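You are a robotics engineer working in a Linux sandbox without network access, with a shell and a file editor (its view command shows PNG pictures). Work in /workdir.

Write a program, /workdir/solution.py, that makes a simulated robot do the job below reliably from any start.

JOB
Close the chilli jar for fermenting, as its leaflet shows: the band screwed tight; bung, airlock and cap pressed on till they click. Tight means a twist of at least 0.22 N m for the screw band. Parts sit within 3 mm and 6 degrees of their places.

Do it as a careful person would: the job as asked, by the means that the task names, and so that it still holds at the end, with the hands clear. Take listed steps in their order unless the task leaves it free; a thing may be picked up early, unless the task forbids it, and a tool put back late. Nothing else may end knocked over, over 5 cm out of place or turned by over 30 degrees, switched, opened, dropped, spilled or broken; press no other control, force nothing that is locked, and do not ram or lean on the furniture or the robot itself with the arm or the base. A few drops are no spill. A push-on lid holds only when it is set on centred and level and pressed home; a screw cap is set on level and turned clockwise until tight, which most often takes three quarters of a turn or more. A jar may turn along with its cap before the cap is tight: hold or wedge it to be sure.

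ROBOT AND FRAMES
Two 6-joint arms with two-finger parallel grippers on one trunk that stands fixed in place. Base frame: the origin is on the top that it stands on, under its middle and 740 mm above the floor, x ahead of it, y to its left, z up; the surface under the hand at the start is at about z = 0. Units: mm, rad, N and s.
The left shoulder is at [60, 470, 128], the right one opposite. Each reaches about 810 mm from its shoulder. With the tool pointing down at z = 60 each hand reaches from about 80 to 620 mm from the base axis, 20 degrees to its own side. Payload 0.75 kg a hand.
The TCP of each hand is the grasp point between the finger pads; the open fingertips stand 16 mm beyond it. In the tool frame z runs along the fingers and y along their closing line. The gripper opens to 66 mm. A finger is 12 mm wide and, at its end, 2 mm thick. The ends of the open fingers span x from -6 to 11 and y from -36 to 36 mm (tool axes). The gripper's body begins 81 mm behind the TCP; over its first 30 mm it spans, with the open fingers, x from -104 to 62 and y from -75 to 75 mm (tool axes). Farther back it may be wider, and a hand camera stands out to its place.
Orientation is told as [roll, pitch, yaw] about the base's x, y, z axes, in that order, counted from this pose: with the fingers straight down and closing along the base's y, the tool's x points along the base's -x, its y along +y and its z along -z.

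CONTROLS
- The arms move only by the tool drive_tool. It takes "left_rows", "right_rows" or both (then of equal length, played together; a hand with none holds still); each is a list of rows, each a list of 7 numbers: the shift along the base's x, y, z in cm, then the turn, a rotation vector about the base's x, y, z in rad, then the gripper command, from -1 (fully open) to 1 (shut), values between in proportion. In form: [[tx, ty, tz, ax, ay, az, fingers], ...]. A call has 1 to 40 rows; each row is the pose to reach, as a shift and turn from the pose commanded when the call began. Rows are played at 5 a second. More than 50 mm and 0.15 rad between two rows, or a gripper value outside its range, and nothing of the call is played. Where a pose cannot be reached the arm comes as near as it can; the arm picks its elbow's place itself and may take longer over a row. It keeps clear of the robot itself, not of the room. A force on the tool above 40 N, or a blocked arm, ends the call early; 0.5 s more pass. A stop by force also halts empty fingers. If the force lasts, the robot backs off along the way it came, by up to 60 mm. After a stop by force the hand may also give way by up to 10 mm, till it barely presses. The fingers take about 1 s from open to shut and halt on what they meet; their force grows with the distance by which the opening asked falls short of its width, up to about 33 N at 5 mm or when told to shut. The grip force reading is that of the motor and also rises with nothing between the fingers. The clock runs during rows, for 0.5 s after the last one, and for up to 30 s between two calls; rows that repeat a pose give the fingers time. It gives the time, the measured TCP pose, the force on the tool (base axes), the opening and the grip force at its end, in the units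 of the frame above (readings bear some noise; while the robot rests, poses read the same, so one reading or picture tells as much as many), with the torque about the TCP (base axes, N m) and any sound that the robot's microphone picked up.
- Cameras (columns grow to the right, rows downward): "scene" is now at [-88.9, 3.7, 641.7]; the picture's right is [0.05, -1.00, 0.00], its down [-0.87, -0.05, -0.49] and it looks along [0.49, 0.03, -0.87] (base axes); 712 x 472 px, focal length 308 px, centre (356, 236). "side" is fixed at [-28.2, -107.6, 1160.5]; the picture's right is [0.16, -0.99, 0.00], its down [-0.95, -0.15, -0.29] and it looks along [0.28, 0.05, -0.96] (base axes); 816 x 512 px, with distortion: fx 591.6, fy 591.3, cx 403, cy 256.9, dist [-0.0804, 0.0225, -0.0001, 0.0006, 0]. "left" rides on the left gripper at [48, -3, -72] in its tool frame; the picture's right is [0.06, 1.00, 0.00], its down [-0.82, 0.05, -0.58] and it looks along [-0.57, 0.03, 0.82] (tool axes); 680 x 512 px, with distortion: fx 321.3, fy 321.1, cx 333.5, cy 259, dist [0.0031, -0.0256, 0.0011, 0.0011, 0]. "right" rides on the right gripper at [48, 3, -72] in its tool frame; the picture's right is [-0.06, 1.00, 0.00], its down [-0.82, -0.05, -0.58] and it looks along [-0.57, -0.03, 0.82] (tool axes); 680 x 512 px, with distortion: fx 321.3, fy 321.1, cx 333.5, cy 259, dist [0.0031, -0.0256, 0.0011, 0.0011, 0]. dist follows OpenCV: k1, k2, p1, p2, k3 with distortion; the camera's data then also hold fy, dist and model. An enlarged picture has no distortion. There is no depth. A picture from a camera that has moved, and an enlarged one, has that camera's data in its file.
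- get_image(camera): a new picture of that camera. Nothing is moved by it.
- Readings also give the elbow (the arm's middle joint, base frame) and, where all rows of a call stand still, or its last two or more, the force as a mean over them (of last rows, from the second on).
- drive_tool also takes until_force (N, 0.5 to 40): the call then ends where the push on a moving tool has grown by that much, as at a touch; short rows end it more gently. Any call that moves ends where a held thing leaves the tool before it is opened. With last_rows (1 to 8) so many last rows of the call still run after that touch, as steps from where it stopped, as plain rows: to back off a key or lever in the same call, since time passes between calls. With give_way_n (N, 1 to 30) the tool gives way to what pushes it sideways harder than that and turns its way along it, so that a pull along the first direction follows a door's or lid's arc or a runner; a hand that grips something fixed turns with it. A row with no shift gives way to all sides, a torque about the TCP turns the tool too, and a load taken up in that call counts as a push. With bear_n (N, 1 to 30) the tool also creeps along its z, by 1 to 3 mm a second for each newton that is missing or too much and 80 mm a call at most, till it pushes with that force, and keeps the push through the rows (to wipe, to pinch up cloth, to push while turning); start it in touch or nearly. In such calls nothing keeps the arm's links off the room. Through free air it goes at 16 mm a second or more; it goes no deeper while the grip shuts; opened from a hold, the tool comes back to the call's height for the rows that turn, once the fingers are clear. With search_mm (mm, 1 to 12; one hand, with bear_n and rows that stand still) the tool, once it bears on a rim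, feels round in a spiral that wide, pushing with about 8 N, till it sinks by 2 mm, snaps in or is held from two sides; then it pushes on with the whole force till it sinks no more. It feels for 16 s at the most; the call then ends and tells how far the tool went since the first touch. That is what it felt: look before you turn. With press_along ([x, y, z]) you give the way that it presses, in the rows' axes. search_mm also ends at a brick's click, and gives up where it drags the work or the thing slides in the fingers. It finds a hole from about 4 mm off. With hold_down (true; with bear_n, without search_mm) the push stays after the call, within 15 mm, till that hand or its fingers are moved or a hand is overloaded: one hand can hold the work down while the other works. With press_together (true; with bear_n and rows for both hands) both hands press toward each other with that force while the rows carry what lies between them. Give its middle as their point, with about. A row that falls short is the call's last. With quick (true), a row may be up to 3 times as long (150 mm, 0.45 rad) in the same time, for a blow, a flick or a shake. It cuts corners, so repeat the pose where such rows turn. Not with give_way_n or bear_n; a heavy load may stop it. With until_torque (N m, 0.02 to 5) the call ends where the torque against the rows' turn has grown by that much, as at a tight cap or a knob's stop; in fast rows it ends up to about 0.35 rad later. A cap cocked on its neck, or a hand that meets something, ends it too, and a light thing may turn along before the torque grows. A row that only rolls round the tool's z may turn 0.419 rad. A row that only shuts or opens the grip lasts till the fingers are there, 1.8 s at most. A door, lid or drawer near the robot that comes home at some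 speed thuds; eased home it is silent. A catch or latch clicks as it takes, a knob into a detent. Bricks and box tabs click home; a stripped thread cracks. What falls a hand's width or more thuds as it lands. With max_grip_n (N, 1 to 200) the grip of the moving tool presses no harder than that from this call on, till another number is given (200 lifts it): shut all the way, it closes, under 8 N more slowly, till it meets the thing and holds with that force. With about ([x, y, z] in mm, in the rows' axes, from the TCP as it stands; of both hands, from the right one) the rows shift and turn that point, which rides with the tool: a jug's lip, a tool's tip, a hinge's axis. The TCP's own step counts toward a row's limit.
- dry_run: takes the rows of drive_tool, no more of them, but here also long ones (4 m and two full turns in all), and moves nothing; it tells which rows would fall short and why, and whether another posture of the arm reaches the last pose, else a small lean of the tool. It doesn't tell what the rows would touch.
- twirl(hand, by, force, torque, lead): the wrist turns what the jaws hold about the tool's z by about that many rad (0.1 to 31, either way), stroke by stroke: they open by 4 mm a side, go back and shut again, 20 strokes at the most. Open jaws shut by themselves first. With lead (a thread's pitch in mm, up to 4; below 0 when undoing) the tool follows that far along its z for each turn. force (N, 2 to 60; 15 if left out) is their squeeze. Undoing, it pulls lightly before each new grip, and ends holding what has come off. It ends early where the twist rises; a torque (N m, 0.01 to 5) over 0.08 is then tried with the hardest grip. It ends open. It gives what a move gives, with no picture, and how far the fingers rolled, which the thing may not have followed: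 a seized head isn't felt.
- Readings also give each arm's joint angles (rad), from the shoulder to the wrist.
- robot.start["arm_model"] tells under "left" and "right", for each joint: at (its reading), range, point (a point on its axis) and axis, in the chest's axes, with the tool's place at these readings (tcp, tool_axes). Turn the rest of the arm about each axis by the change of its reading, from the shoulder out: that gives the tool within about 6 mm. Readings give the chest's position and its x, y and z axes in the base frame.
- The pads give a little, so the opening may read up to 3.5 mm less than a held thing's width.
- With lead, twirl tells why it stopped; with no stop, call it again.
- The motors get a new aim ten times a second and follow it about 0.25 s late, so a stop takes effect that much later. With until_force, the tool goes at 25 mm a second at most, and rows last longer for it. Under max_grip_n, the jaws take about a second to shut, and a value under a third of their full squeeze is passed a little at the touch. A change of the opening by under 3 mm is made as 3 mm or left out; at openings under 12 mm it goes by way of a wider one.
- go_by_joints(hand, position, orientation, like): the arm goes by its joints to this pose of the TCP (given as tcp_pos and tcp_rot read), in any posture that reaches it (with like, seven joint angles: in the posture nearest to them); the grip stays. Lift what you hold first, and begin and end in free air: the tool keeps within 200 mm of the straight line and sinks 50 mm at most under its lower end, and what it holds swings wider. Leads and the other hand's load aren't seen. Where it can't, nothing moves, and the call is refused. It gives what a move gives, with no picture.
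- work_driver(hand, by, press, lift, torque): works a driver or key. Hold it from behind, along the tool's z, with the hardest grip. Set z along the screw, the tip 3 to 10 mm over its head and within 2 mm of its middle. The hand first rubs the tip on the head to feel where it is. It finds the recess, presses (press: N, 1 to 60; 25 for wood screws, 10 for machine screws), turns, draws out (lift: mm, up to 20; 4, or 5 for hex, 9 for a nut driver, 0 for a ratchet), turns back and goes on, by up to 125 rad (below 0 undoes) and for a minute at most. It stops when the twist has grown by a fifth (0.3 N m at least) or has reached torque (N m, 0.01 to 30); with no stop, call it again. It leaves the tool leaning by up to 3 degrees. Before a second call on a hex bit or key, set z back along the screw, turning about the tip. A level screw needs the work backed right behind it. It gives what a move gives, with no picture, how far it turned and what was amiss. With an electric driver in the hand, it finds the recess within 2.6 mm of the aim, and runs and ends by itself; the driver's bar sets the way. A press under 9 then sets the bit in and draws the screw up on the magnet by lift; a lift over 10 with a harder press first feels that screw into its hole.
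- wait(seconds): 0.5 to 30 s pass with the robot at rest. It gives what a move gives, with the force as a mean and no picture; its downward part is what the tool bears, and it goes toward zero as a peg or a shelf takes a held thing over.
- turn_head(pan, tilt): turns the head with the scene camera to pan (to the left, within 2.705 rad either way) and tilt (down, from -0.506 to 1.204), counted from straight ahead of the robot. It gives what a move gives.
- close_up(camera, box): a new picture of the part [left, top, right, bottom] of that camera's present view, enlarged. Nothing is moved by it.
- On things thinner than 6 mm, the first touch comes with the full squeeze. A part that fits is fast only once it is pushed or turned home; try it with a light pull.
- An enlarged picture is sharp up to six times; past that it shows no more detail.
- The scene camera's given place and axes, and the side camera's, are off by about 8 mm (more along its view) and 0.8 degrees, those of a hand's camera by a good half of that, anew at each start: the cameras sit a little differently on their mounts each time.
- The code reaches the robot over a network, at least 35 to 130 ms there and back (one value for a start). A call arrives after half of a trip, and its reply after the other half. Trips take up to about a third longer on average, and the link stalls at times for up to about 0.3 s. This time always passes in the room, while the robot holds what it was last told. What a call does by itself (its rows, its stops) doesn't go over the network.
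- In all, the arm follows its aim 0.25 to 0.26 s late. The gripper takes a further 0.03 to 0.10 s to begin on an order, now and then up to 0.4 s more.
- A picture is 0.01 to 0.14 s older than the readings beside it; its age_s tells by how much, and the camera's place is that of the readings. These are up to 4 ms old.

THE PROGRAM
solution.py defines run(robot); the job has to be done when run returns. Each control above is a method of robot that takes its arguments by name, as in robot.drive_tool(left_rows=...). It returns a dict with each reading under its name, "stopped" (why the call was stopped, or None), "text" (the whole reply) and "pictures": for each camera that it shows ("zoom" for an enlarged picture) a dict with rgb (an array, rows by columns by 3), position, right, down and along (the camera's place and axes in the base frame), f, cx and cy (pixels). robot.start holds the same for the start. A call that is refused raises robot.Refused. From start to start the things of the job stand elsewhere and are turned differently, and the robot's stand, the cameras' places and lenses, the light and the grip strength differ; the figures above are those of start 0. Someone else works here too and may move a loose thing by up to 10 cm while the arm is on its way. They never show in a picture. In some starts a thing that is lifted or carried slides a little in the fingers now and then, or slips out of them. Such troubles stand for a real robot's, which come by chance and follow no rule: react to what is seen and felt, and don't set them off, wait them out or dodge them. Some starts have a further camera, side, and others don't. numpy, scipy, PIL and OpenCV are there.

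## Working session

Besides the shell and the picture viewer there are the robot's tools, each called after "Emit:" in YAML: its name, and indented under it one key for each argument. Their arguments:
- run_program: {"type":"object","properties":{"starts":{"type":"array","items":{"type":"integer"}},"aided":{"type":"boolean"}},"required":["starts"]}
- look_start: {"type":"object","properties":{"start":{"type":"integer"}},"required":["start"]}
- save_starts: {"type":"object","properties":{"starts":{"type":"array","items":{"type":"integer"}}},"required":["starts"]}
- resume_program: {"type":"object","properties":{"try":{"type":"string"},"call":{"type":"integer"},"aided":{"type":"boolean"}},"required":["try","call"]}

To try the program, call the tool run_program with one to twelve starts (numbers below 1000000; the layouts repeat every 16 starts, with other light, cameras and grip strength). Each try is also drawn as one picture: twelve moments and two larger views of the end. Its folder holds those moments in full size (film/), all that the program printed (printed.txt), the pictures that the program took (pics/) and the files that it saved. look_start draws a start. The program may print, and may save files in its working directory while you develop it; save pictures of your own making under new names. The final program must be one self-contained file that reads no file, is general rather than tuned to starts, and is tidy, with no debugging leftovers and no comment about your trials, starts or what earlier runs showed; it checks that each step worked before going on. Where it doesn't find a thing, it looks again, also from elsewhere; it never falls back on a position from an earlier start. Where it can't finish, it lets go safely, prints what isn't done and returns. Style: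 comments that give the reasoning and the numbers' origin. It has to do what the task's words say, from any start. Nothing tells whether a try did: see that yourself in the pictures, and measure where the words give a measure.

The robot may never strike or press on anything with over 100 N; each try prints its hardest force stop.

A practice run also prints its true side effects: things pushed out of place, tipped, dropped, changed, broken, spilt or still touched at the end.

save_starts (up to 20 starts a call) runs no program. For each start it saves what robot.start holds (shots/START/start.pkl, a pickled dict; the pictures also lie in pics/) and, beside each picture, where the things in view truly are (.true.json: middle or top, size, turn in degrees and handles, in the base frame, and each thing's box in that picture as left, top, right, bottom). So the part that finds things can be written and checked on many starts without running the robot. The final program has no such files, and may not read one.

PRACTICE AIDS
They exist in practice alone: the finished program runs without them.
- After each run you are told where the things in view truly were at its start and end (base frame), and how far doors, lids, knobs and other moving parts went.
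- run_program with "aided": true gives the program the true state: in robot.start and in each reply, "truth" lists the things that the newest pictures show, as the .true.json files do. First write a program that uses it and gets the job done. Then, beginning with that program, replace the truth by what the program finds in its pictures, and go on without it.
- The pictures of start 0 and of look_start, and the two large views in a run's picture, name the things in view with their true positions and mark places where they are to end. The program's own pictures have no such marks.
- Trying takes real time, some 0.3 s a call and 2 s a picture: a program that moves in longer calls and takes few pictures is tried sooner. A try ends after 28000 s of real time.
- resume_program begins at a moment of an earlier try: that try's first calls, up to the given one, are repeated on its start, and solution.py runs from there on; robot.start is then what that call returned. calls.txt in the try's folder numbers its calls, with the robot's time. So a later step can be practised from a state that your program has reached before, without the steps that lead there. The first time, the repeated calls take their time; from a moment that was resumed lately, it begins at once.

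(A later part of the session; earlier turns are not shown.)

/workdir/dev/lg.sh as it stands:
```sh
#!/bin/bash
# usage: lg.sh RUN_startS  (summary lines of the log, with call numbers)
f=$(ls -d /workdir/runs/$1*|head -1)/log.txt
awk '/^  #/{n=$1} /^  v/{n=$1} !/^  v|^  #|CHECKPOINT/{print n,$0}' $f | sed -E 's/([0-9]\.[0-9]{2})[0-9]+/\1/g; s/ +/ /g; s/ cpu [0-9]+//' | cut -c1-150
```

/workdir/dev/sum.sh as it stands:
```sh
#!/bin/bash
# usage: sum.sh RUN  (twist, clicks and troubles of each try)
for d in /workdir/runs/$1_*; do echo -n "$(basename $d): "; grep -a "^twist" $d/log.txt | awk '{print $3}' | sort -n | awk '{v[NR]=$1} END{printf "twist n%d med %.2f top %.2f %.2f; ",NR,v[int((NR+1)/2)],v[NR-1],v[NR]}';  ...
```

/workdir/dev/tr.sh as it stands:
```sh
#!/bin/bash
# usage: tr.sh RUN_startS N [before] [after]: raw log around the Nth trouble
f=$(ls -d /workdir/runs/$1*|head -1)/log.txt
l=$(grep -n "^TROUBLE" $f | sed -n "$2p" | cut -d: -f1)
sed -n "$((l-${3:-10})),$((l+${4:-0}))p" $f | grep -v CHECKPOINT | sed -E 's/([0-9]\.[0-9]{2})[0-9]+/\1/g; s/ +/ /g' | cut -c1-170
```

Emit:
run_program:
  starts: [92,93,94,95,96,97,98,99,100,101,103,104]

```text
start 92: the program ran to its end; ended at 767 s after 496 calls; force stops 0; side effects: none; picture: runs/047_start92/film.png
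truly, at the start (base frame, mm): chilli jar middle [197.0, 215.0, 53.0], turned -112.0 degrees; stoneware weight middle [415.0, 395.0, 11.0], turned 55.0 degrees; rubber seal middle [202.0, 383.0, 18.0], turned 80.0 degrees; lid insert middle [311.0, 129.0, 9.0], turned -51.0 degrees; airlock float middle [420.0, 85.0, 18.0], turned 27.0 degrees; screw band middle [305.0, 413.0, 10.0], turned 116.0 degrees; rubber bung middle [437.0, 241.0, 9.0], turned -78.0 degrees; airlock middle [182.0, 80.0, 16.0], turned -144.0 degrees; airlock cap middle [229.0, -147.0, 7.0], turned 158.0 degrees; oak stave middle [377.0, -425.0, 49.0], turned 180.0 degrees; oak stave middle [377.0, -387.0, 49.0], turned 180.0 degrees; oak stave middle [423.0, -425.0, 49.0], turned 180.0 degrees; oak stave middle [377.0, -349.0, 49.0], turned 180.0 degrees; oak stave middle [423.0, -387.0, 49.0], turned 180.0 degrees; top hoop middle [255.0, -470.0, 7.0], turned 90.0 degrees; oak stave middle [423.0, -349.0, 49.0], turned 180.0 degrees
truly, at the end (base frame, mm): chilli jar middle [282.0, 249.0, 53.0], turned -127.0 degrees; stoneware weight middle [282.0, 250.0, 91.0], turned 118.0 degrees; rubber seal middle [282.0, 250.0, 106.0], turned 77.0 degrees; lid insert middle [282.0, 250.0, 112.0], turned -78.0 degrees; airlock float middle [280.0, 250.0, 156.0], turned 41.0 degrees; screw band middle [282.0, 249.0, 105.0], turned 53.0 degrees; rubber bung middle [282.0, 250.0, 122.0], turned -61.0 degrees; airlock middle [282.0, 250.0, 148.0], turned -173.0 degrees; airlock cap middle [282.0, 250.0, 179.0], turned -171.0 degrees; oak stave middle [377.0, -425.0, 49.0], turned 180.0 degrees; oak stave middle [377.0, -387.0, 49.0], turned 180.0 degrees; oak stave middle [423.0, -425.0, 49.0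], turned 180.0 degrees; oak stave middle [377.0, -349.0, 49.0], turned 180.0 degrees; top hoop middle [255.0, -470.0, 7.0], turned 90.0 degrees; oak stave middle [423.0, -387.0, 49.0], turned 180.0 degrees; oak stave middle [423.0, -349.0, 49.0], turned 180.0 degrees
{'the jar is not where it was': 1}

start 93: the program ran to its end; ended at 833 s after 542 calls; force stops 0; side effects: none; picture: runs/047_start93/film.png
truly, at the start (base frame, mm): chilli jar middle [71.0, 123.0, 53.0], turned -108.0 degrees; stoneware weight middle [358.0, 136.0, 11.0], turned 137.0 degrees; rubber seal middle [261.0, 343.0, 18.0], turned 106.0 degrees; lid insert middle [341.0, 240.0, 9.0], turned -24.0 degrees; airlock float middle [228.0, -112.0, 18.0], turned -99.0 degrees; screw band middle [140.0, 230.0, 10.0], turned -100.0 degrees; rubber bung middle [250.0, 209.0, 9.0], turned 41.0 degrees; airlock middle [196.0, 110.0, 16.0], turned 111.0 degrees; airlock cap middle [275.0, 11.0, 7.0], turned -51.0 degrees; oak stave middle [377.0, -425.0, 49.0], turned 180.0 degrees; oak stave middle [377.0, -387.0, 49.0], turned 180.0 degrees; oak stave middle [423.0, -425.0, 49.0], turned 180.0 degrees; oak stave middle [377.0, -349.0, 49.0], turned 180.0 degrees; oak stave middle [423.0, -387.0, 49.0], turned 180.0 degrees; top hoop middle [255.0, -470.0, 7.0], turned 90.0 degrees; oak stave middle [423.0, -349.0, 49.0], turned 180.0 degrees
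truly, at the end (base frame, mm): chilli jar middle [77.0, 123.0, 53.0], turned -125.0 degrees; stoneware weight middle [76.0, 123.0, 91.0], turned 120.0 degrees; rubber seal middle [76.0, 124.0, 106.0], turned 65.0 degrees; lid insert middle [76.0, 124.0, 112.0], turned -59.0 degrees; airlock float middle [75.0, 123.0, 156.0], turned -111.0 degrees; screw band middle [77.0, 123.0, 105.0], turned 165.0 degrees; rubber bung middle [76.0, 124.0, 122.0], turned 88.0 degrees; airlock middle [76.0, 124.0, 148.0], turned -45.0 degrees; airlock cap middle [76.0, 124.0, 179.0], turned -36.0 degrees; oak stave middle [377.0, -425.0, 49.0], turned 180.0 degrees; oak stave middle [377.0, -387.0, 49.0], turned 180.0 degrees; oak stave middle [423.0, -425.0, 49.0], turned 180.0 degrees; oak stave middle [377.0, -349.0, 49.0], turned 180.0 degrees; oak stave middle [423.0, -387.0, 49.0], turned 180.0 degrees; top hoop middle [255.0, -470.0, 7.0], turned 90.0 degrees; oak stave middle [423.0, -349.0, 49.0], turned 180.0 degrees
{'the fingers have not closed on the insert': 1, 'the insert is not where it was': 1}

start 94: the program ran to its end; ended at 909 s after 559 calls; force stops 0; side effects: none; picture: runs/047_start94/film.png
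truly, at the start (base frame, mm): chilli jar middle [177.0, 111.0, 53.0], turned 52.0 degrees; stoneware weight middle [249.0, 228.0, 11.0], turned 142.0 degrees; rubber seal middle [339.0, 400.0, 18.0], turned 80.0 degrees; lid insert middle [280.0, 62.0, 9.0], turned -156.0 degrees; airlock float middle [122.0, 25.0, 18.0], turned 111.0 degrees; screw band middle [336.0, 212.0, 10.0], turned 120.0 degrees; rubber bung middle [374.0, 241.0, 9.0], turned -87.0 degrees; airlock middle [452.0, 278.0, 16.0], turned 131.0 degrees; airlock cap middle [182.0, -176.0, 7.0], turned -148.0 degrees; seal rest middle [339.0, 400.0, 8.0], turned 80.0 degrees; oak stave middle [377.0, -425.0, 49.0], turned 180.0 degrees; oak stave middle [377.0, -387.0, 49.0], turned 180.0 degrees; oak stave middle [423.0, -425.0, 49.0], turned 180.0 degrees; oak stave middle [377.0, -349.0, 49.0], turned 180.0 degrees; oak stave middle [423.0, -387.0, 49.0], turned 180.0 degrees; top hoop middle [255.0, -470.0, 7.0], turned 90.0 degrees
truly, at the end (base frame, mm): chilli jar middle [172.0, 111.0, 53.0], turned 37.0 degrees; stoneware weight middle [171.0, 110.0, 91.0], turned 79.0 degrees; rubber seal middle [172.0, 111.0, 106.0], turned 26.0 degrees; lid insert middle [172.0, 112.0, 112.0], turned 160.0 degrees; airlock float middle [172.0, 114.0, 156.0], turned -145.0 degrees; screw band middle [172.0, 111.0, 105.0], turned -16.0 degrees; rubber bung middle [172.0, 112.0, 122.0], turned -120.0 degrees; airlock middle [172.0, 112.0, 148.0], turned -56.0 degrees; airlock cap middle [172.0, 112.0, 179.0], turned 170.0 degrees; oak stave middle [377.0, -425.0, 49.0], turned 180.0 degrees; oak stave middle [377.0, -387.0, 49.0], turned 180.0 degrees; oak stave middle [423.0, -425.0, 49.0],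 turned 180.0 degrees; oak stave middle [377.0, -349.0, 49.0], turned 180.0 degrees; top hoop middle [255.0, -470.0, 7.0], turned 90.0 degrees; oak stave middle [423.0, -387.0, 49.0], turned 180.0 degrees; seal rest middle [339.0, 401.0, 8.0], turned 81.0 degrees
{'the airlock is not in its seat': 1}

start 95: the program ran to its end; ended at 951 s after 549 calls; force stops 0; side effects: none; picture: runs/047_start95/film.png
truly, at the start (base frame, mm): chilli jar middle [216.0, 168.0, 53.0], turned 100.0 degrees; stoneware weight middle [243.0, -101.0, 11.0], turned 16.0 degrees; rubber seal middle [123.0, 306.0, 18.0], turned 99.0 degrees; lid insert middle [391.0, 140.0, 9.0], turned 98.0 degrees; airlock float middle [142.0, 149.0, 18.0], turned 111.0 degrees; screw band middle [332.0, 398.0, 10.0], turned -26.0 degrees; rubber bung middle [345.0, -148.0, 22.0], turned -9.0 degrees; airlock middle [457.0, -52.0, 16.0], turned -65.0 degrees; airlock cap middle [339.0, -163.0, 7.0], turned -47.0 degrees; fermenting jar leaflet middle [620.0, 327.0, 133.0], turned -79.0 degrees; oak stave middle [377.0, -425.0, 49.0], turned 180.0 degrees; oak stave middle [377.0, -387.0, 49.0], turned 180.0 degrees; oak stave middle [423.0, -425.0, 49.0], turned 180.0 degrees; oak stave middle [377.0, -349.0, 49.0], turned 180.0 degrees; oak stave middle [423.0, -387.0, 49.0], turned 180.0 degrees; top hoop middle [255.0, -470.0, 7.0], turned 90.0 degrees
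truly, at the end (base frame, mm): chilli jar middle [216.0, 173.0, 53.0], turned 87.0 degrees; stoneware weight middle [215.0, 171.0, 91.0], turned -28.0 degrees; rubber seal middle [216.0, 173.0, 106.0], turned 69.0 degrees; lid insert middle [216.0, 174.0, 112.0], turned 84.0 degrees; airlock float middle [215.0, 174.0, 156.0], turned -29.0 degrees; screw band middle [216.0, 173.0, 105.0], turned -176.0 degrees; rubber bung middle [216.0, 174.0, 122.0], turned -80.0 degrees; airlock middle [216.0, 174.0, 148.0], turned 61.0 degrees; airlock cap middle [216.0, 174.0, 179.0], turned -121.0 degrees; oak stave middle [377.0, -425.0, 49.0], turned 180.0 degrees; oak stave middle [377.0, -387.0, 49.0], turned 180.0 degrees; oak stave middle [423.0, -425.0, 49.0], turned 180.0 degrees; oak stave middle [377.0, -349.0, 49.0], turned 180.0 degrees; oak stave middle [423.0, -387.0, 49.0], turned 180.0 degrees; top hoop middle [255.0, -470.0, 7.0], turned 90.0 degrees; oak stave middle [423.0, -349.0, 49.0], turned 180.0 degrees
{'the bung is not seen in the fingers': 2}

start 96: the program ran to its end; ended at 844 s after 526 calls; force stops 0; side effects: none; picture: runs/047_start96/film.png
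truly, at the start (base frame, mm): chilli jar middle [243.0, 145.0, 53.0], turned 110.0 degrees; stoneware weight middle [338.0, 231.0, 11.0], turned -140.0 degrees; rubber seal middle [140.0, 297.0, 18.0], turned 55.0 degrees; lid insert middle [382.0, 151.0, 9.0], turned -54.0 degrees; airlock float middle [292.0, -2.0, 18.0], turned -159.0 degrees; screw band middle [383.0, 362.0, 10.0], turned -52.0 degrees; rubber bung middle [447.0, -39.0, 9.0], turned 165.0 degrees; airlock middle [201.0, -90.0, 16.0], turned -40.0 degrees; airlock cap middle [203.0, 41.0, 7.0], turned -119.0 degrees; airlock holder middle [370.0, -15.0, 13.0], turned -90.0 degrees; seal rest middle [140.0, 297.0, 8.0], turned 55.0 degrees; fermenting jar leaflet middle [613.0, 256.0, 133.0], turned -89.0 degrees; oak stave middle [377.0, -349.0, 49.0], turned -180.0 degrees; coffee tower leaflet middle [586.0, -200.0, 133.0], turned 90.0 degrees; oak stave middle [423.0, -349.0, 49.0], turned -180.0 degrees; wing nut middle [260.0, -355.0, 11.0], turned -180.0 degrees
truly, at the end (base frame, mm): chilli jar middle [241.0, 147.0, 53.0], turned 95.0 degrees; stoneware weight middle [240.0, 148.0, 91.0], turned 115.0 degrees; rubber seal middle [241.0, 146.0, 106.0], turned 41.0 degrees; lid insert middle [241.0, 146.0, 112.0], turned -132.0 degrees; airlock float middle [239.0, 145.0, 156.0], turned 135.0 degrees; screw band middle [241.0, 147.0, 105.0], turned -148.0 degrees; rubber bung middle [241.0, 146.0, 122.0], turned -21.0 degrees; airlock middle [241.0, 146.0, 148.0], turned 46.0 degrees; airlock cap middle [241.0, 146.0, 179.0], turned -90.0 degrees; oak stave middle [377.0, -425.0, 49.0], turned -180.0 degrees; oak stave middle [377.0, -387.0, 49.0], turned -180.0 degrees; oak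 stave middle [423.0, -425.0, 49.0], turned -180.0 degrees; oak stave middle [377.0, -349.0, 49.0], turned -180.0 degrees; oak stave middle [423.0, -387.0, 49.0], turned -180.0 degrees; top hoop middle [255.0, -470.0, 7.0], turned 90.0 degrees; oak stave middle [423.0, -349.0, 49.0], turned -180.0 degrees
{}

start 97: the program ran to its end; ended at 897 s after 547 calls; force stops 0; side effects: none; picture: runs/047_start97/film.png
truly, at the start (base frame, mm): chilli jar middle [191.0, 40.0, 53.0], turned 118.0 degrees; stoneware weight middle [412.0, 370.0, 11.0], turned -41.0 degrees; rubber seal middle [282.0, 394.0, 18.0], turned 78.0 degrees; lid insert middle [314.0, 305.0, 9.0], turned -84.0 degrees; airlock float middle [217.0, 194.0, 18.0], turned -146.0 degrees; screw band middle [302.0, 211.0, 10.0], turned -152.0 degrees; rubber bung middle [261.0, 273.0, 9.0], turned -40.0 degrees; airlock middle [450.0, -103.0, 16.0], turned -16.0 degrees; airlock cap middle [104.0, -121.0, 7.0], turned 39.0 degrees; oak stave middle [377.0, -425.0, 49.0], turned 180.0 degrees; oak stave middle [377.0, -387.0, 49.0], turned 180.0 degrees; oak stave middle [423.0, -425.0, 49.0], turned 180.0 degrees; oak stave middle [377.0, -349.0, 49.0], turned 180.0 degrees; oak stave middle [423.0, -387.0, 49.0], turned 180.0 degrees; top hoop middle [255.0, -470.0, 7.0], turned 90.0 degrees; oak stave middle [423.0, -349.0, 49.0], turned 180.0 degrees
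truly, at the end (base frame, mm): chilli jar middle [195.0, 44.0, 53.0], turned 98.0 degrees; stoneware weight middle [193.0, 44.0, 91.0], turned -45.0 degrees; rubber seal middle [195.0, 44.0, 106.0], turned -9.0 degrees; lid insert middle [195.0, 44.0, 112.0], turned -151.0 degrees; airlock float middle [195.0, 45.0, 156.0], turned 152.0 degrees; screw band middle [195.0, 44.0, 105.0], turned 123.0 degrees; rubber bung middle [195.0, 44.0, 122.0], turned -84.0 degrees; airlock middle [195.0, 44.0, 148.0], turned -44.0 degrees; airlock cap middle [195.0, 44.0, 179.0], turned 84.0 degrees; oak stave middle [377.0, -425.0, 49.0], turned 180.0 degrees; oak stave middle [377.0, -387.0, 49.0], turned 180.0 degrees; oak stave middle [423.0, -425.0, 49.0], turned 180.0 degrees; oak stave middle [377.0, -349.0, 49.0], turned 180.0 degrees; oak stave middle [423.0, -387.0, 49.0], turned 180.0 degrees; top hoop middle [255.0, -470.0, 7.0], turned 90.0 degrees; oak stave middle [423.0, -349.0, 49.0], turned 180.0 degrees
{}

start 98: the program ran to its end; ended at 832 s after 526 calls; force stops 0; side effects: none; picture: runs/047_start98/film.png
truly, at the start (base frame, mm): chilli jar middle [246.0, 176.0, 53.0], turned -141.0 degrees; stoneware weight middle [362.0, 274.0, 11.0], turned 36.0 degrees; rubber seal middle [210.0, 343.0, 18.0], turned 98.0 degrees; lid insert middle [455.0, 103.0, 9.0], turned 126.0 degrees; airlock float middle [269.0, 91.0, 18.0], turned 94.0 degrees; screw band middle [339.0, 375.0, 10.0], turned -92.0 degrees; rubber bung middle [219.0, -53.0, 9.0], turned -27.0 degrees; airlock middle [201.0, 244.0, 16.0], turned 12.0 degrees; airlock cap middle [283.0, -137.0, 7.0], turned -107.0 degrees; airlock holder middle [370.0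, -15.0, 13.0], turned -90.0 degrees; fermenting jar leaflet middle [609.0, 278.0, 133.0], turned -88.0 degrees; seal rest middle [210.0, 343.0, 8.0], turned 98.0 degrees; coffee tower leaflet middle [586.0, -200.0, 133.0], turned 90.0 degrees; oak stave middle [377.0, -349.0, 49.0], turned 180.0 degrees; oak stave middle [423.0, -349.0, 49.0], turned 180.0 degrees; wing nut middle [260.0, -355.0, 11.0], turned -180.0 degrees
truly, at the end (base frame, mm): chilli jar middle [183.0, 144.0, 53.0], turned -155.0 degrees; stoneware weight middle [183.0, 144.0, 91.0], turned -26.0 degrees; rubber seal middle [183.0, 144.0, 106.0], turned 14.0 degrees; lid insert middle [183.0, 144.0, 112.0], turned 168.0 degrees; airlock float middle [183.0, 145.0, 156.0], turned 95.0 degrees; screw band middle [183.0, 144.0, 105.0], turned -157.0 degrees; rubber bung middle [183.0, 144.0, 122.0], turned -24.0 degrees; airlock middle [183.0, 144.0, 148.0], turned 31.0 degrees; airlock cap middle [183.0, 144.0, 179.0], turned 149.0 degrees; oak stave middle [377.0, -425.0, 49.0], turned 180.0 degrees; oak stave middle [377.0, -387.0, 49.0], turned 180.0 degrees; oak stave middle [423.0, -425.0, 49.0], turned 180.0 degrees; oak stave middle [377.0, -349.0, 49.0], turned 180.0 degrees; oak stave middle [423.0, -387.0, 49.0], turned 180.0 degrees; top hoop middle [255.0, -470.0, 7.0], turned 90.0 degrees; oak stave middle [423.0, -349.0, 49.0], turned 180.0 degrees
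{'the jar is not where it was': 1}

start 99: the program ran to its end; ended at 952 s after 577 calls; force stops 0; side effects: none; picture: runs/047_start99/film.png
truly, at the start (base frame, mm): chilli jar middle [139.0, 13.0, 53.0], turned -37.0 degrees; stoneware weight middle [346.0, 130.0, 11.0], turned 85.0 degrees; rubber seal middle [263.0, 368.0, 18.0], turned 75.0 degrees; lid insert middle [80.0, 149.0, 9.0], turned 92.0 degrees; airlock float middle [215.0, 270.0, 18.0], turned -121.0 degrees; screw band middle [327.0, 228.0, 10.0], turned -92.0 degrees; rubber bung middle [284.0, 205.0, 9.0], turned 38.0 degrees; airlock middle [203.0, -61.0, 16.0], turned 124.0 degrees; airlock cap middle [461.0, 216.0, 7.0], turned -3.0 degrees; oak stave middle [377.0, -425.0, 49.0], turned 180.0 degrees; oak stave middle [377.0, -387.0, 49.0], turned 180.0 degrees; oak stave middle [423.0, -425.0, 49.0], turned 180.0 degrees; oak stave middle [377.0, -349.0, 49.0], turned 180.0 degrees; oak stave middle [423.0, -387.0, 49.0], turned 180.0 degrees; top hoop middle [255.0, -470.0, 7.0], turned 90.0 degrees; oak stave middle [423.0, -349.0, 49.0], turned 180.0 degrees
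truly, at the end (base frame, mm): chilli jar middle [137.0, 11.0, 53.0], turned -51.0 degrees; stoneware weight middle [138.0, 9.0, 91.0], turned 39.0 degrees; rubber seal middle [137.0, 11.0, 106.0], turned -1.0 degrees; lid insert middle [137.0, 11.0, 112.0], turned -99.0 degrees; airlock float middle [136.0, 11.0, 156.0], turned -135.0 degrees; screw band middle [137.0, 11.0, 105.0], turned 148.0 degrees; rubber bung middle [137.0, 11.0, 122.0], turned 4.0 degrees; airlock middle [137.0, 11.0, 148.0], turned -23.0 degrees; airlock cap middle [137.0, 11.0, 179.0], turned -164.0 degrees; oak stave middle [377.0, -425.0, 49.0], turned 180.0 degrees; oak stave middle [377.0, -387.0, 49.0], turned 180.0 degrees; oak stave middle [423.0, -425.0, 49.0], turned 180.0 degrees; oak stave middle [377.0, -349.0, 49.0], turned 180.0 degrees; oak stave middle [423.0, -387.0, 49.0], turned 180.0 degrees; top hoop middle [255.0, -470.0, 7.0], turned 90.0 degrees; oak stave middle [423.0, -349.0, 49.0], turned 180.0 degrees
{'the insert has left the fingers': 1, 'the band is not where it was': 1}

start 100: the program ran to its end; ended at 875 s after 519 calls; force stops 0; side effects: none; picture: runs/047_start100/film.png
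truly, at the start (base frame, mm): chilli jar middle [148.0, 17.0, 53.0], turned -108.0 degrees; stoneware weight middle [295.0, 137.0, 11.0], turned 50.0 degrees; rubber seal middle [176.0, 263.0, 18.0], turned 58.0 degrees; lid insert middle [405.0, 222.0, 9.0], turned 106.0 degrees; airlock float middle [278.0, 201.0, 18.0], turned -147.0 degrees; screw band middle [330.0, 337.0, 10.0], turned -142.0 degrees; rubber bung middle [176.0, 95.0, 9.0], turned -81.0 degrees; airlock middle [275.0, -110.0, 16.0], turned 75.0 degrees; airlock cap middle [242.0, 30.0, 7.0], turned -127.0 degrees; oak stave middle [377.0, -425.0, 49.0], turned 180.0 degrees; oak stave middle [377.0, -387.0, 49.0], turned 180.0 degrees; oak stave middle [423.0, -425.0, 49.0], turned 180.0 degrees; oak stave middle [377.0, -349.0, 49.0], turned 180.0 degrees; oak stave middle [423.0, -387.0, 49.0], turned 180.0 degrees; top hoop middle [255.0, -470.0, 7.0], turned 90.0 degrees; oak stave middle [423.0, -349.0, 49.0], turned 180.0 degrees
truly, at the end (base frame, mm): chilli jar middle [128.0, 16.0, 53.0], turned -148.0 degrees; stoneware weight middle [127.0, 15.0, 91.0], turned 70.0 degrees; rubber seal middle [128.0, 16.0, 106.0], turned 4.0 degrees; lid insert middle [151.0, 16.0, 118.0], turned -27.0 degrees; airlock float middle [278.0, 201.0, 18.0], turned -147.0 degrees; screw band middle [148.0, 16.0, 111.0], turned 4.0 degrees; rubber bung middle [176.0, 95.0, 9.0], turned -81.0 degrees; airlock middle [275.0, -110.0, 16.0], turned 75.0 degrees; airlock cap middle [242.0, 30.0, 7.0], turned -127.0 degrees; oak stave middle [377.0, -425.0, 49.0], turned 180.0 degrees; oak stave middle [377.0, -387.0, 49.0], turned 180.0 degrees; oak stave middle [423.0, -425.0, 49.0], turned 180.0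 degrees; oak stave middle [377.0, -349.0, 49.0], turned 180.0 degrees; oak stave middle [423.0, -387.0, 49.0], turned 180.0 degrees; top hoop middle [255.0, -470.0, 7.0], turned 90.0 degrees; oak stave middle [423.0, -349.0, 49.0], turned 180.0 degrees
Not done: band, bung, airlock, float, cap (the jar is not where it was).
{'the left arm does not get to its pose': 1, 'the jar is not where it was': 12}

start 101: the program ran to its end; ended at 1086 s after 691 calls; force stops 0; side effects: none; picture: runs/047_start101/film.png
truly, at the start (base frame, mm): chilli jar middle [35.0, 105.0, 53.0], turned -85.0 degrees; stoneware weight middle [353.0, 254.0, 11.0], turned -81.0 degrees; rubber seal middle [122.0, 291.0, 18.0], turned 92.0 degrees; lid insert middle [293.0, 39.0, 9.0], turned -108.0 degrees; airlock float middle [205.0, 23.0, 18.0], turned -81.0 degrees; screw band middle [427.0, 379.0, 10.0], turned 59.0 degrees; rubber bung middle [196.0, -124.0, 9.0], turned -57.0 degrees; airlock middle [433.0, 212.0, 16.0], turned -173.0 degrees; airlock cap middle [217.0, 88.0, 7.0], turned 91.0 degrees; oak stave middle [377.0, -425.0, 49.0], turned 180.0 degrees; oak stave middle [377.0, -387.0, 49.0], turned 180.0 degrees; oak stave middle [423.0, -425.0, 49.0], turned 180.0 degrees; oak stave middle [377.0, -349.0, 49.0], turned 180.0 degrees; oak stave middle [423.0, -387.0, 49.0], turned 180.0 degrees; top hoop middle [255.0, -470.0, 7.0], turned 90.0 degrees; oak stave middle [423.0, -349.0, 49.0], turned 180.0 degrees
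truly, at the end (base frame, mm): chilli jar middle [33.0, 101.0, 53.0], turned -96.0 degrees; stoneware weight middle [32.0, 102.0, 91.0], turned -2.0 degrees; rubber seal middle [33.0, 102.0, 106.0], turned 141.0 degrees; lid insert middle [32.0, 102.0, 112.0], turned -61.0 degrees; airlock float middle [33.0, 102.0, 156.0], turned 54.0 degrees; screw band middle [33.0, 101.0, 105.0], turned 24.0 degrees; rubber bung middle [32.0, 102.0, 122.0], turned -102.0 degrees; airlock middle [32.0, 102.0, 148.0], turned 13.0 degrees; airlock cap middle [32.0, 102.0, 179.0], turned -147.0 degrees; oak stave middle [377.0, -425.0, 49.0], turned 180.0 degrees; oak stave middle [377.0, -387.0, 49.0], turned 180.0 degrees; oak stave middle [423.0, -425.0, 49.0], turned 180.0 degrees; oak stave middle [377.0, -349.0, 49.0], turned 180.0 degrees; oak stave middle [423.0, -387.0, 49.0], turned 180.0 degrees; top hoop middle [255.0, -470.0, 7.0], turned 90.0 degrees; oak stave middle [423.0, -349.0, 49.0], turned 180.0 degrees
{'the fingers have not closed on the seal': 1}

start 103: the program ran to its end; ended at 1062 s after 641 calls; force stops 0; side effects: none; picture: runs/047_start103/film.png
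truly, at the start (base frame, mm): chilli jar middle [239.0, -95.0, 53.0], turned -125.0 degrees; stoneware weight middle [393.0, 186.0, 11.0], turned -52.0 degrees; rubber seal middle [271.0, 403.0, 18.0], turned 99.0 degrees; lid insert middle [392.0, 363.0, 9.0], turned -146.0 degrees; airlock float middle [335.0, 154.0, 18.0], turned -134.0 degrees; screw band middle [258.0, 71.0, 10.0], turned -124.0 degrees; rubber bung middle [263.0, 155.0, 9.0], turned -128.0 degrees; airlock middle [166.0, 107.0, 16.0], turned 173.0 degrees; airlock cap middle [138.0, -10.0, 7.0], turned 57.0 degrees; oak stave middle [377.0, -425.0, 49.0], turned 180.0 degrees; seal rest middle [271.0, 403.0, 8.0], turned 99.0 degrees; oak stave middle [377.0, -387.0, 49.0], turned 180.0 degrees; oak stave middle [423.0, -425.0, 49.0], turned 180.0 degrees; oak stave middle [377.0, -349.0, 49.0], turned 180.0 degrees; oak stave middle [423.0, -387.0, 49.0], turned 180.0 degrees; top hoop middle [255.0, -470.0, 7.0], turned 90.0 degrees
truly, at the end (base frame, mm): chilli jar middle [228.0, -98.0, 53.0], turned -156.0 degrees; stoneware weight middle [226.0, -98.0, 91.0], turned 51.0 degrees; rubber seal middle [228.0, -98.0, 106.0], turned 9.0 degrees; lid insert middle [228.0, -99.0, 112.0], turned 122.0 degrees; airlock float middle [227.0, -100.0, 156.0], turned 106.0 degrees; screw band middle [228.0, -98.0, 105.0], turned 136.0 degrees; rubber bung middle [228.0, -99.0, 122.0], turned -11.0 degrees; airlock middle [228.0, -99.0, 148.0], turned 65.0 degrees; airlock cap middle [228.0, -98.0, 180.0], turned 28.0 degrees; oak stave middle [377.0, -425.0, 49.0], turned 180.0 degrees; oak stave middle [377.0, -387.0, 49.0], turned 180.0 degrees; oak stave middle [423.0, -425.0, 49.0],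 turned 180.0 degrees; oak stave middle [377.0, -349.0, 49.0], turned 180.0 degrees; oak stave middle [423.0, -387.0, 49.0], turned 180.0 degrees; top hoop middle [255.0, -470.0, 7.0], turned 90.0 degrees; oak stave middle [423.0, -349.0, 49.0], turned 180.0 degrees
{'the seal is not in its seat': 1, 'the left arm does not get to its pose': 2}

start 104: the program ran to its end; ended at 1032 s after 634 calls; force stops 0; side effects: none; picture: runs/047_start104/film.png
truly, at the start (base frame, mm): chilli jar middle [121.0, -122.0, 53.0], turned 23.0 degrees; stoneware weight middle [175.0, 152.0, 11.0], turned 164.0 degrees; rubber seal middle [178.0, 231.0, 18.0], turned 89.0 degrees; lid insert middle [93.0, 104.0, 9.0], turned -159.0 degrees; airlock float middle [289.0, -26.0, 18.0], turned 122.0 degrees; screw band middle [341.0, 257.0, 10.0], turned 54.0 degrees; rubber bung middle [285.0, 24.0, 9.0], turned -23.0 degrees; airlock middle [336.0, 142.0, 16.0], turned -113.0 degrees; airlock cap middle [246.0, 114.0, 7.0], turned 151.0 degrees; airlock holder middle [370.0, -15.0, 13.0], turned -90.0 degrees; oak stave middle [377.0, -349.0, 49.0], turned -180.0 degrees; oak stave middle [423.0, -349.0, 49.0], turned -180.0 degrees; seal rest middle [178.0, 231.0, 8.0], turned 89.0 degrees; coffee tower leaflet middle [586.0, -200.0, 133.0], turned 90.0 degrees; oak stave middle [377.0, -387.0, 49.0], turned -180.0 degrees; wing nut middle [260.0, -355.0, 11.0], turned -180.0 degrees
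truly, at the end (base frame, mm): chilli jar middle [118.0, -117.0, 53.0], turned 20.0 degrees; stoneware weight middle [118.0, -117.0, 91.0], turned -169.0 degrees; rubber seal middle [118.0, -116.0, 106.0], turned 60.0 degrees; lid insert middle [117.0, -116.0, 112.0], turned 180.0 degrees; airlock float middle [117.0, -117.0, 156.0], turned 168.0 degrees; screw band middle [118.0, -117.0, 105.0], turned -13.0 degrees; rubber bung middle [117.0, -116.0, 122.0], turned -66.0 degrees; airlock middle [117.0, -116.0, 148.0], turned 37.0 degrees; airlock cap middle [117.0, -116.0, 179.0], turned -165.0 degrees; oak stave middle [377.0, -425.0, 49.0], turned -180.0 degrees; oak stave middle [377.0, -387.0, 49.0], turned -180.0 degrees; oak stave middle [423.0, -425.0, 49.0], turned -180.0 degrees; oak stave middle [377.0, -349.0, 49.0], turned -180.0 degrees; oak stave middle [423.0, -387.0, 49.0], turned -180.0 degrees; top hoop middle [255.0, -470.0, 7.0], turned 90.0 degrees; oak stave middle [423.0, -349.0, 49.0], turned -180.0 degrees
{'the seal is not in its seat': 1, 'the right arm does not get to its pose': 1}
```

```bash
cd /workdir; dev/sum.sh 047; dev/lg.sh 047_start100 | tail -90
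```

```text
047_start100: twist n0 med 0.00 top 0.00 0.00; 
047_start101: twist n37 med 0.16 top 0.33 0.57; bung x1 24N -1.2; cap x1 6N -1.5; airlock x1 14N -1.4; 
047_start103: twist n18 med 0.16 top 0.31 0.48; bung x1 20N -1.5; cap x1 ; airlock x1 14N -1.0; 
047_start104: twist n16 med 0.13 top 0.32 0.55; bung x1 20N -1.2; cap x1 10N -1.2; airlock x1 12N -1.1; 
047_start92: twist n17 med 0.09 top 0.36 0.41; bung x1 20N -1.0; cap x1 10N -1.2; airlock x1 12N -1.4; 
047_start93: twist n28 med 0.10 top 0.33 0.39; bung x1 18N -1.0; cap x1 10N -1.1; airlock x1 16N -1.3; 
047_start94: twist n17 med 0.21 top 0.45 0.51; bung x1 18N -1.0; cap x1 10N -1.4; airlock x1 14N -1.0;  1 heard=thud 
047_start95: twist n22 med 0.15 top 0.48 0.51; bung x1 20N -1.2; cap x1 8N -1.4; airlock x1 16N -1.4; 
047_start96: twist n17 med 0.14 top 0.41 0.50; bung x1 20N -1.0; cap x1 6N -1.0; airlock x1 16N -1.4; 
047_start97: twist n17 med 0.12 top 0.35 0.45; bung x1 16N -1.2; cap x1 10N -1.1; airlock x1 14N -1.1; 
047_start98: twist n40 med 0.14 top 0.46 0.49; bung x1 20N -1.2; cap x1 10N -1.2; airlock x1 14N -0.9; 
047_start99: twist n19 med 0.18 top 0.29 0.58; bung x1 22N -3.0; cap x1 6N -1.1; airlock x1 16N -1.7;  1 heard=thud 
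v86 HOLD weight True d [-0. -0.1 0.1] tilt 0.1 w 12.9
v86 AIM [149.8 15.7 105.6] mark [149.7 15.7 -0.1]
#104 LOWER [ 0.3 -0.4 0.2]
#107 STEP weight t 163.9
v111 CHECK weight [-0.42 -0.74 0.45] 0.39 0 0.73
v111 STEP seal t 171.0
v111 PICK seal left cost 6.0 lean 0 at [180. 261. 16.] [0. 0. 1.] q [ 0.94 -0.14 2.45 -0.01 0.87 0.13]
#130 LOWER [ 0.2 -0.6 -0.3]
#132 STEP seal t 197.9
#132 SETON seal q [ 1.32 0.36 1.45 -0.01 1.37 0.51]
v135 HOLD seal True d [ 0.5 0. -0.5] tilt 0.3 w 3.3
v135 AIM [149.8 15.2 105.8] mark [149.9 15.6 -0.1]
v138 HOLD seal True d [-0.1 -0. 0. ] tilt 0.2 w 3.3
v138 AIM [149.3 14.6 106.2] mark [149.9 15.7 -0.1]
#148 LOWER [ 0.2 -0. 2.4]
#149 NESTLE 1.5 [-0.9 0.1 1.7]
#151 LOWER [-0.4 -0.6 2.4]
#152 NESTLE 2.5 [-0.6 0.6 1.2]
#154 LOWER [-0.7 0.1 1.5]
#157 STEP seal t 238.4
v161 CHECK seal [-0.03 0.05 0.23] 2.69 0 0.88
v161 STEP insert t 244.3
v161 PICK insert left cost 1.2 lean 0 at [408. 218. 0.] [0. 0. 1.] q [ 0.62 0.41 1.7 -0.01 1.06 -0.97]
#177 LOWER [-0.4 -1.2 1.2]
#179 STEP insert t 268.8
#179 SETON insert q [ 1.37 0.39 1.36 -0.01 1.42 -0.49]
v182 HOLD insert True d [ 2.3 -0.2 1.7] tilt 0.4 w 24.8
v182 AIM [147.6 13.5 108.2] mark [151.4 16. 0. ]
v185 HOLD insert True d [ 0.2 -0.1 -0.1] tilt 0.2 w 24.8
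v185 AIM [147.5 13.6 109.1] mark [151.4 16. 0. ]
#197 LOWER [-0.7 -0.5 -0.2]
#200 STEP insert t 295.4
v203 CHECK insert [0.07 0.17 0.55] 0.42 0 0.65
v203 STEP band t 298.6
v203 PICK band left cost 1.2 lean 0 at [335. 335. -0.] [0. 0. 1.] q [ 0.45 0.08 2.23 -0.01 0.87 -0.1 ]
#216 LOWER [ 0.1 1.4 -0.3]
#218 STEP band t 318.4
#218 SETON band q [ 1.38 0.41 1.38 -0.01 1.38 -0.48]
v222 HOLD band True d [-0.5 -0.3 0.1] tilt 0.2 w 58.1
v222 AIM [147.2 13.9 112.5] mark [147.5 13. 0.1]
v224 HOLD band True d [0. 0. 0.1] tilt 0.2 w 58.1
v224 AIM [147.3 14.1 112.3] mark [147.8 13.3 0.1]
#234 LOWER [-0.4 0.8 11.2]
#242 STEP band t 366.8
v248 TROUBLE the jar is not where it was
#249 FIND jar [147.79 13.33 0. ]
v276 FOUND jar [130. 15. -0.] [0. 0. 1.] 0.0
v276 STEP band t 430.1
v283 TROUBLE the jar is not where it was
#284 FIND jar [129.47 13.59 0. ]
v312 FOUND jar [129. 15. -0.] [0. 0. 1.] 0.0
v312 STEP band t 496.2
v319 TROUBLE the jar is not where it was
#320 FIND jar [129.23 14.66 0. ]
v330 FOUND jar [130. 16. 0.] [0. 0. 1.] 0.0
v330 STEP band t 524.4
v334 TROUBLE the jar is not where it was
#335 FIND jar [130.65 15.82 0. ]
v338 FOUND jar [129. 16. 0.] [0. 0. 1.] 0.0
v338 STEP band t 543.9
v342 TROUBLE the jar is not where it was
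#343 FIND jar [129.26 15.77 0. ]
v370 FOUND jar [130. 15. 0.] [0. 0. 1.] 0.0
v370 STEP band t 597.6
v377 TROUBLE the jar is not where it was
#378 FIND jar [129.63 14.9 0. ]
v388 FOUND jar [130. 16. 0.] [0. 0. 1.] 0.0
v388 STEP band t 625.6
v392 TROUBLE the jar is not where it was
#393 FIND jar [130.64 15.83 0. ]
v420 FOUND jar [130. 15. 0.] [0. 0. 1.] 0.0
v420 STEP band t 682.4
v427 TROUBLE the jar is not where it was
#428 FIND jar [129.55 15.39 0. ]
v432 FOUND jar [130. 16. 0.] [0. 0. 1.] 0.0
v432 STEP band t 710.3
v436 TROUBLE the jar is not where it was
#437 FIND jar [130.69 15.96 0. ]
v464 FOUND jar [130. 15. 0.] [0. 0. 1.] 0.0
v464 STEP band t 764.4
v471 TROUBLE the jar is not where it was
#472 FIND jar [129.51 15.34 0. ]
v476 FOUND jar [130. 16. 0.] [0. 0. 1.] 0.0
v476 STEP band t 792.7
v480 TROUBLE the jar is not where it was
#481 FIND jar [130.8 15.98 0. ]
v508 FOUND jar [129. 16. -0.] [0. 0. 1.] 0.0
v508 STEP band t 846.8
v515 TROUBLE the jar is not where it was
#519 END 875.1
```

View /workdir/runs/047_start100/film.png

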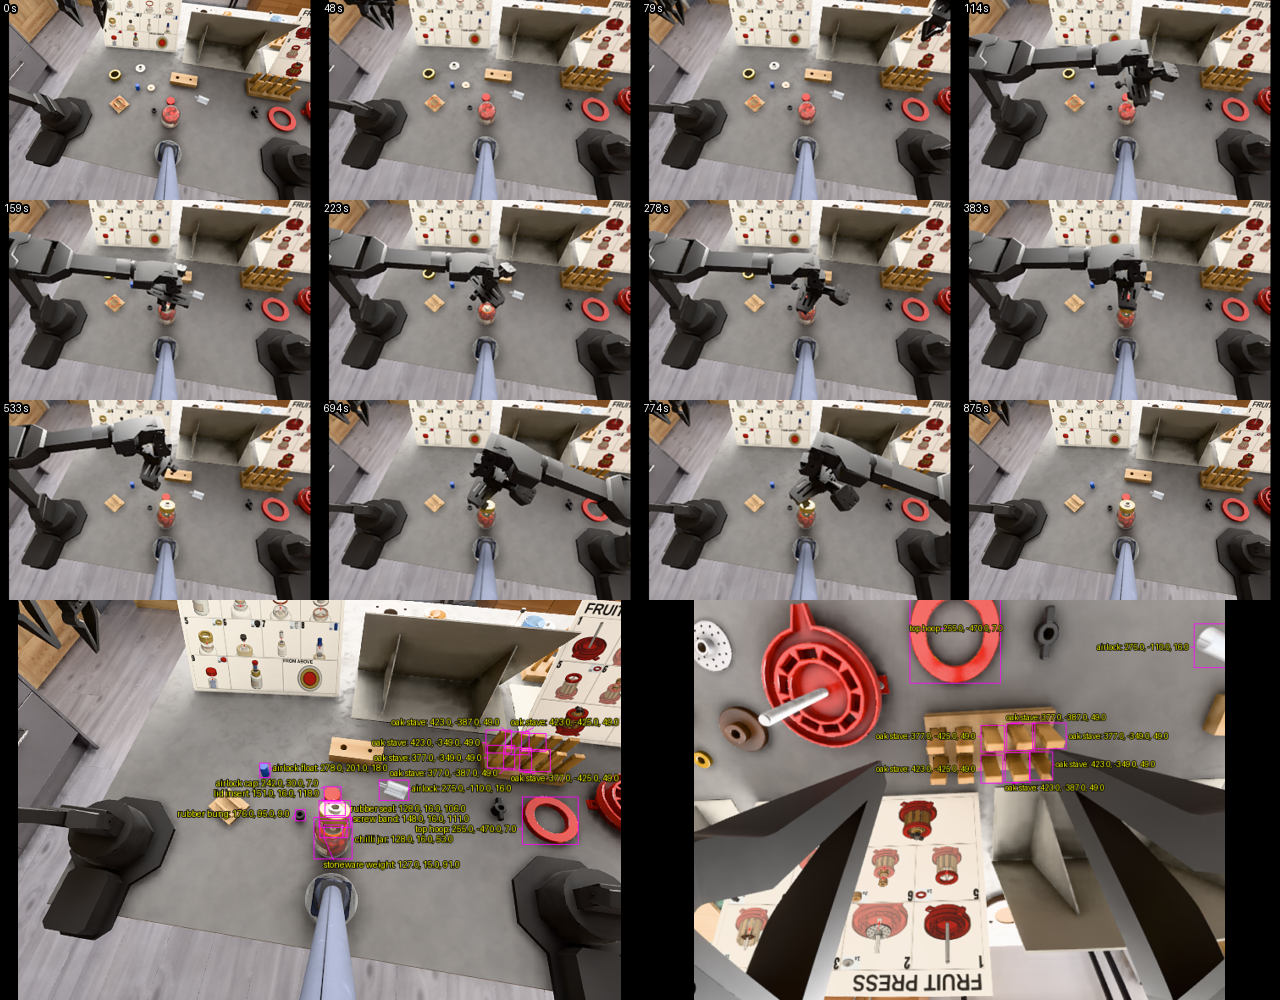

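```bash
cd /workdir; dev/tr.sh 047_start100 2 48 6; grep -n TROUBLE runs/047_start100/log.txt | head -3
```

```text
 #220 t325 l n5 [-29.48 -25.32 -0.67] p [191.1, 63.6, 177.6] F [-2.3, 9.3, -1.9] T [-0.08, 0.03, -0.09] w 58.1 31.9
 #221 t326 l n5 [-41.21 -27.73 -0.77] p [150.9, 36.3, 176.5] F [-1.5, 9.5, -3.2] T [-0.06, -0.06, -0.06] w 58.1 32.1
 v222 band sup 0.56 sh 0.88 at [147.6 30.6 157. ] ax [-0.1 0.1 57.3] d [-0.1 0.1 -0.4]
HOLD band True d [-0.5 -0.3 0.1] tilt 0.2 w 58.1
 v222 jar sup 0.43 sh 0.66 at [147.3 15.7 0.8] ax [-0.1 -0.7 57.3] d [ 0.4 0.7 -1.6]
 v222 cap sup 0.61 sh 1.00 at [243.3 28.3 0.7] ax [-1.1 -0.6 57.3] d [-0.5 0.1 0.7]
 v222 bung sup 0.48 sh 0.92 at [178.3 93.7 -0.1] ax [ 0.7 0.9 57.3] d [-1.2 -0.2 0.5]
 v222 jar like 0.58
AIM [147.2 13.9 112.5] mark [147.5 13. 0.1]
 #223 t329 l n4 [ -1.02 -17.76 -26.07] p [150.6, 18.4, 150.2] F [-1.4, 10.4, -1.4] T [0.12, -0.02, -0.07] w 58.1 31.8
 v224 band sup 0.54 sh 0.88 at [147. 12.1 130.7] ax [ 0.1 -0. 57.3] d [ 0.3 -0. -0.1]
HOLD band True d [0. 0. 0.1] tilt 0.2 w 58.1
 v224 jar sup 0.35 sh 0.59 at [148.1 13.1 0.2] ax [-0.4 0.6 57.3] d [ 0.9 -1.2 -0.8]
 v224 cap sup 0.70 sh 0.84 at [243.5 28.1 -0.2] ax [-1. -0.7 57.3] d [ 0.1 0.1 -0.2]
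 v224 bung sup 0.57 sh 0.68 at [178.5 94.2 -1.3] ax [ 0.6 0.8 57.3] d [-0.3 -0.2 -1.2]
 v224 jar like 0.47
AIM [147.3 14.1 112.3] mark [147.8 13.3 0.1]
 #225 t331 l n2 [ 2.66 6.22 -7.69] p [150.6, 20.7, 135.3] F [1.5, -11.8, 0.6] T [0.08, -0.03, 0.07] w 58.1 32.6
 #226 t332 l n2 [-2.55 -3.17 8.6 ] p [151.5, 20.8, 140.4] F [1.0, -0.9, -4.4] T [-0.1, 0.05, -0.05] w 58.1 31.6
 #227 t332 l n2 [-3.06 1.81 -5.45] p [149.8, 19.9, 138.3] F [3.0, -12.0, 0.3] T [0.06, 0.0, 0.08] w 58.1 32.1
 #228 t334 l n2 [ 0.69 0.47 -4.52] p [149.6, 20.1, 134.7] F [2.7, -10.5, -0.2] T [0.08, -0.01, 0.07] w 58.1 31.7
 #229 t335 l n6 [ 0.56 0.21 -9.5 ] p [149.6, 20.9, 131.7] F [0.5, -3.2, 2.8] T [0.08, 0.0, 0.09] w 58.1 32.4
 #230 t337 l n6 [ 0.43 0.09 -3.02] p [149.2, 20.9, 130.1] F [1.3, -4.5, 3.7] T [0.14, 0.01, -0.07] w 58.1 32.0
 #231 t339 l n6 [ 0.64 0.13 -1.58] p [149.1, 21.2, 128.2] F [0.8, -3.3, 1.9] T [0.12, 0.05, 0.01] w 58.1 31.9
 #232 t340 l n6 [ 0.27 0.05 -1.91] p [149.3, 21.4, 127.0] F [0.2, -3.7, 2.7] T [0.09, 0.01, -0.01] w 58.1 31.7
 #233 t342 l n6 [-0.37 -0.07 -1.19] p [149.3, 21.5, 126.5] F [-0.7, -0.5, 3.7] T [0.14, 0.0, 0.11] w 58.1 32.0
 #234 t344 l n6 [ 0.26 -3.22 3.17] p [149.3, 21.2, 126.7] F [-2.2, 8.9, -1.3] T [0.02, -0.04, -0.04] w 58.1 32.2
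LOWER [-0.4 0.8 11.2]
 #235 t348 l n16 [-1.63 3.78 -4.38] p [151.6, 24.2, 126.4] F [-0.1, 8.7, 0.2] T [-0.18, -0.11, 0.13] w 58.1 32.1
 #236 t352 l n16 [-1.01 1.43 -1.94] p [151.9, 22.9, 126.2] F [0.1, 3.7, 3.2] T [-0.19, 0.11, 0.2] w 58.1 31.8
 #237 t355 l n16 [1.59 0.07 6.31] p [151.3, 22.9, 126.0] F [1.6, -8.7, 2.9] T [0.08, -0.08, 0.09] w 58.1 31.8
 #238 t359 l n16 [ 0.5 -2.43 -0.46] p [153.2, 22.4, 126.3] F [1.0, 1.8, -0.4] T [-0.11, -0.1, 0.11] w 58.1 31.8
 #239 t363 l n16 [-2.41 1.52 -1.51] p [150.9, 22.1, 126.1] F [1.3, -1.5, 1.9] T [-0.21, -0.05, 0.1] w 58.1 32.1
 #240 t364 l n5 [ 4.01 -0.86 7.96] p [150.5, 22.5, 126.3] F [0.4, -1.5, -1.4] T [-0.08, -0.03, -0.07] w 58.1 31.8
 #241 t366 l n2 [0. 0. 0.] p [150.5, 22.5, 126.5] F [0.4, -1.3, -1.9] T [-0.09, -0.06, -0.06] w 65.9 0.1
 #242 t367 l n4 [-0.06 0.37 46.39] p [150.5, 23.7, 168.1] F [-0.7, -0.7, -4.2] T [-0.09, -0.09, -0.01] w 65.9 0.1
STEP band t 366.8 cpu 35
 #243 t372 l n22 [ 0.14 -2.04 -4.16] p [151.8, 20.9, 175.4] F [-0.6, 4.4, -0.7] T [0.09, -0.03, -0.1] w 65.9 0.1
 #244 t377 l n22 [-0.89 -0.22 -4.68] p [148.4, 19.7, 170.7] F [-0.2, 1.9, 0.9] T [-0.07, -0.09, -0.11] w 65.9 0.0
 #245 t381 l n19 [2.48 0.16 2.38] p [150.2, 21.2, 172.5] F [-0.3, 5.6, -1.4] T [0.04, 0.05, -0.09] w 65.9 0.1
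 #246 t383 l n5 [ 0.33 -1.51 1.91] p [151.1, 19.4, 174.4] F [-2.2, 6.6, -1.4] T [0.09, -0.06, -0.07] w 65.9 0.0
 #247 t384 l n2 [0. 0. 0.] p [151.2, 19.3, 174.4] F [-0.8, 6.1, -1.8] T [0.12, -0.04, -0.07] w 65.9 0.1
 v248 jar sup 0.14 sh 0.98 at [145.1 12.2 1.2] ax [ 0.8 -0.4 57.3] d [-1.3 0.2 1.9]
 v248 jar like 0.10
 v248 cap sup 0.70 sh 0.60 at [243.4 27.8 -0.7] ax [-1. -0.1 57.3] d [ 0.1 0.1 -0.6]
 v248 jar sup 0.15 sh 0.98 at [145.5 12.2 1.1] ax [ 0.6 -0.4 57.3] d [-0.9 -0.1 1.8]
 v248 jar like 0.10
TROUBLE the jar is not where it was
 #249 t386 l n4 [-0.15 0.51 39.24] p [151.3, 19.5, 212.7] F [-2.4, 11.0, -4.6] T [-0.07, -0.07, -0.09] w 65.9 0.0
FIND jar [147.79 13.33 0. ]
 #250 t390 l n17 [171.45 397.97 96.91] p [326.0, 412.5, 313.9] F [5.5, -2.3, 3.8] T [0.0, -0.09, 0.11] w 65.9 0.0
 #251 t391 l n6 [-30.43 58.84 1.57] p [295.0, 473.0, 316.6] F [5.7, -1.1, 3.8] T [-0.04, -0.05, 0.06] w 65.9 0.1
 v252 jar sup 0.31 sh 1.00 at [138.2 14.3 9.3] ax [ 0.7 0.8 57.3] d [-0.8 -1. -0.2]
 v252 jar like 0.28
795:TROUBLE the left arm does not get to its pose
1081:TROUBLE the jar is not where it was
1151:TROUBLE the jar is not where it was
```

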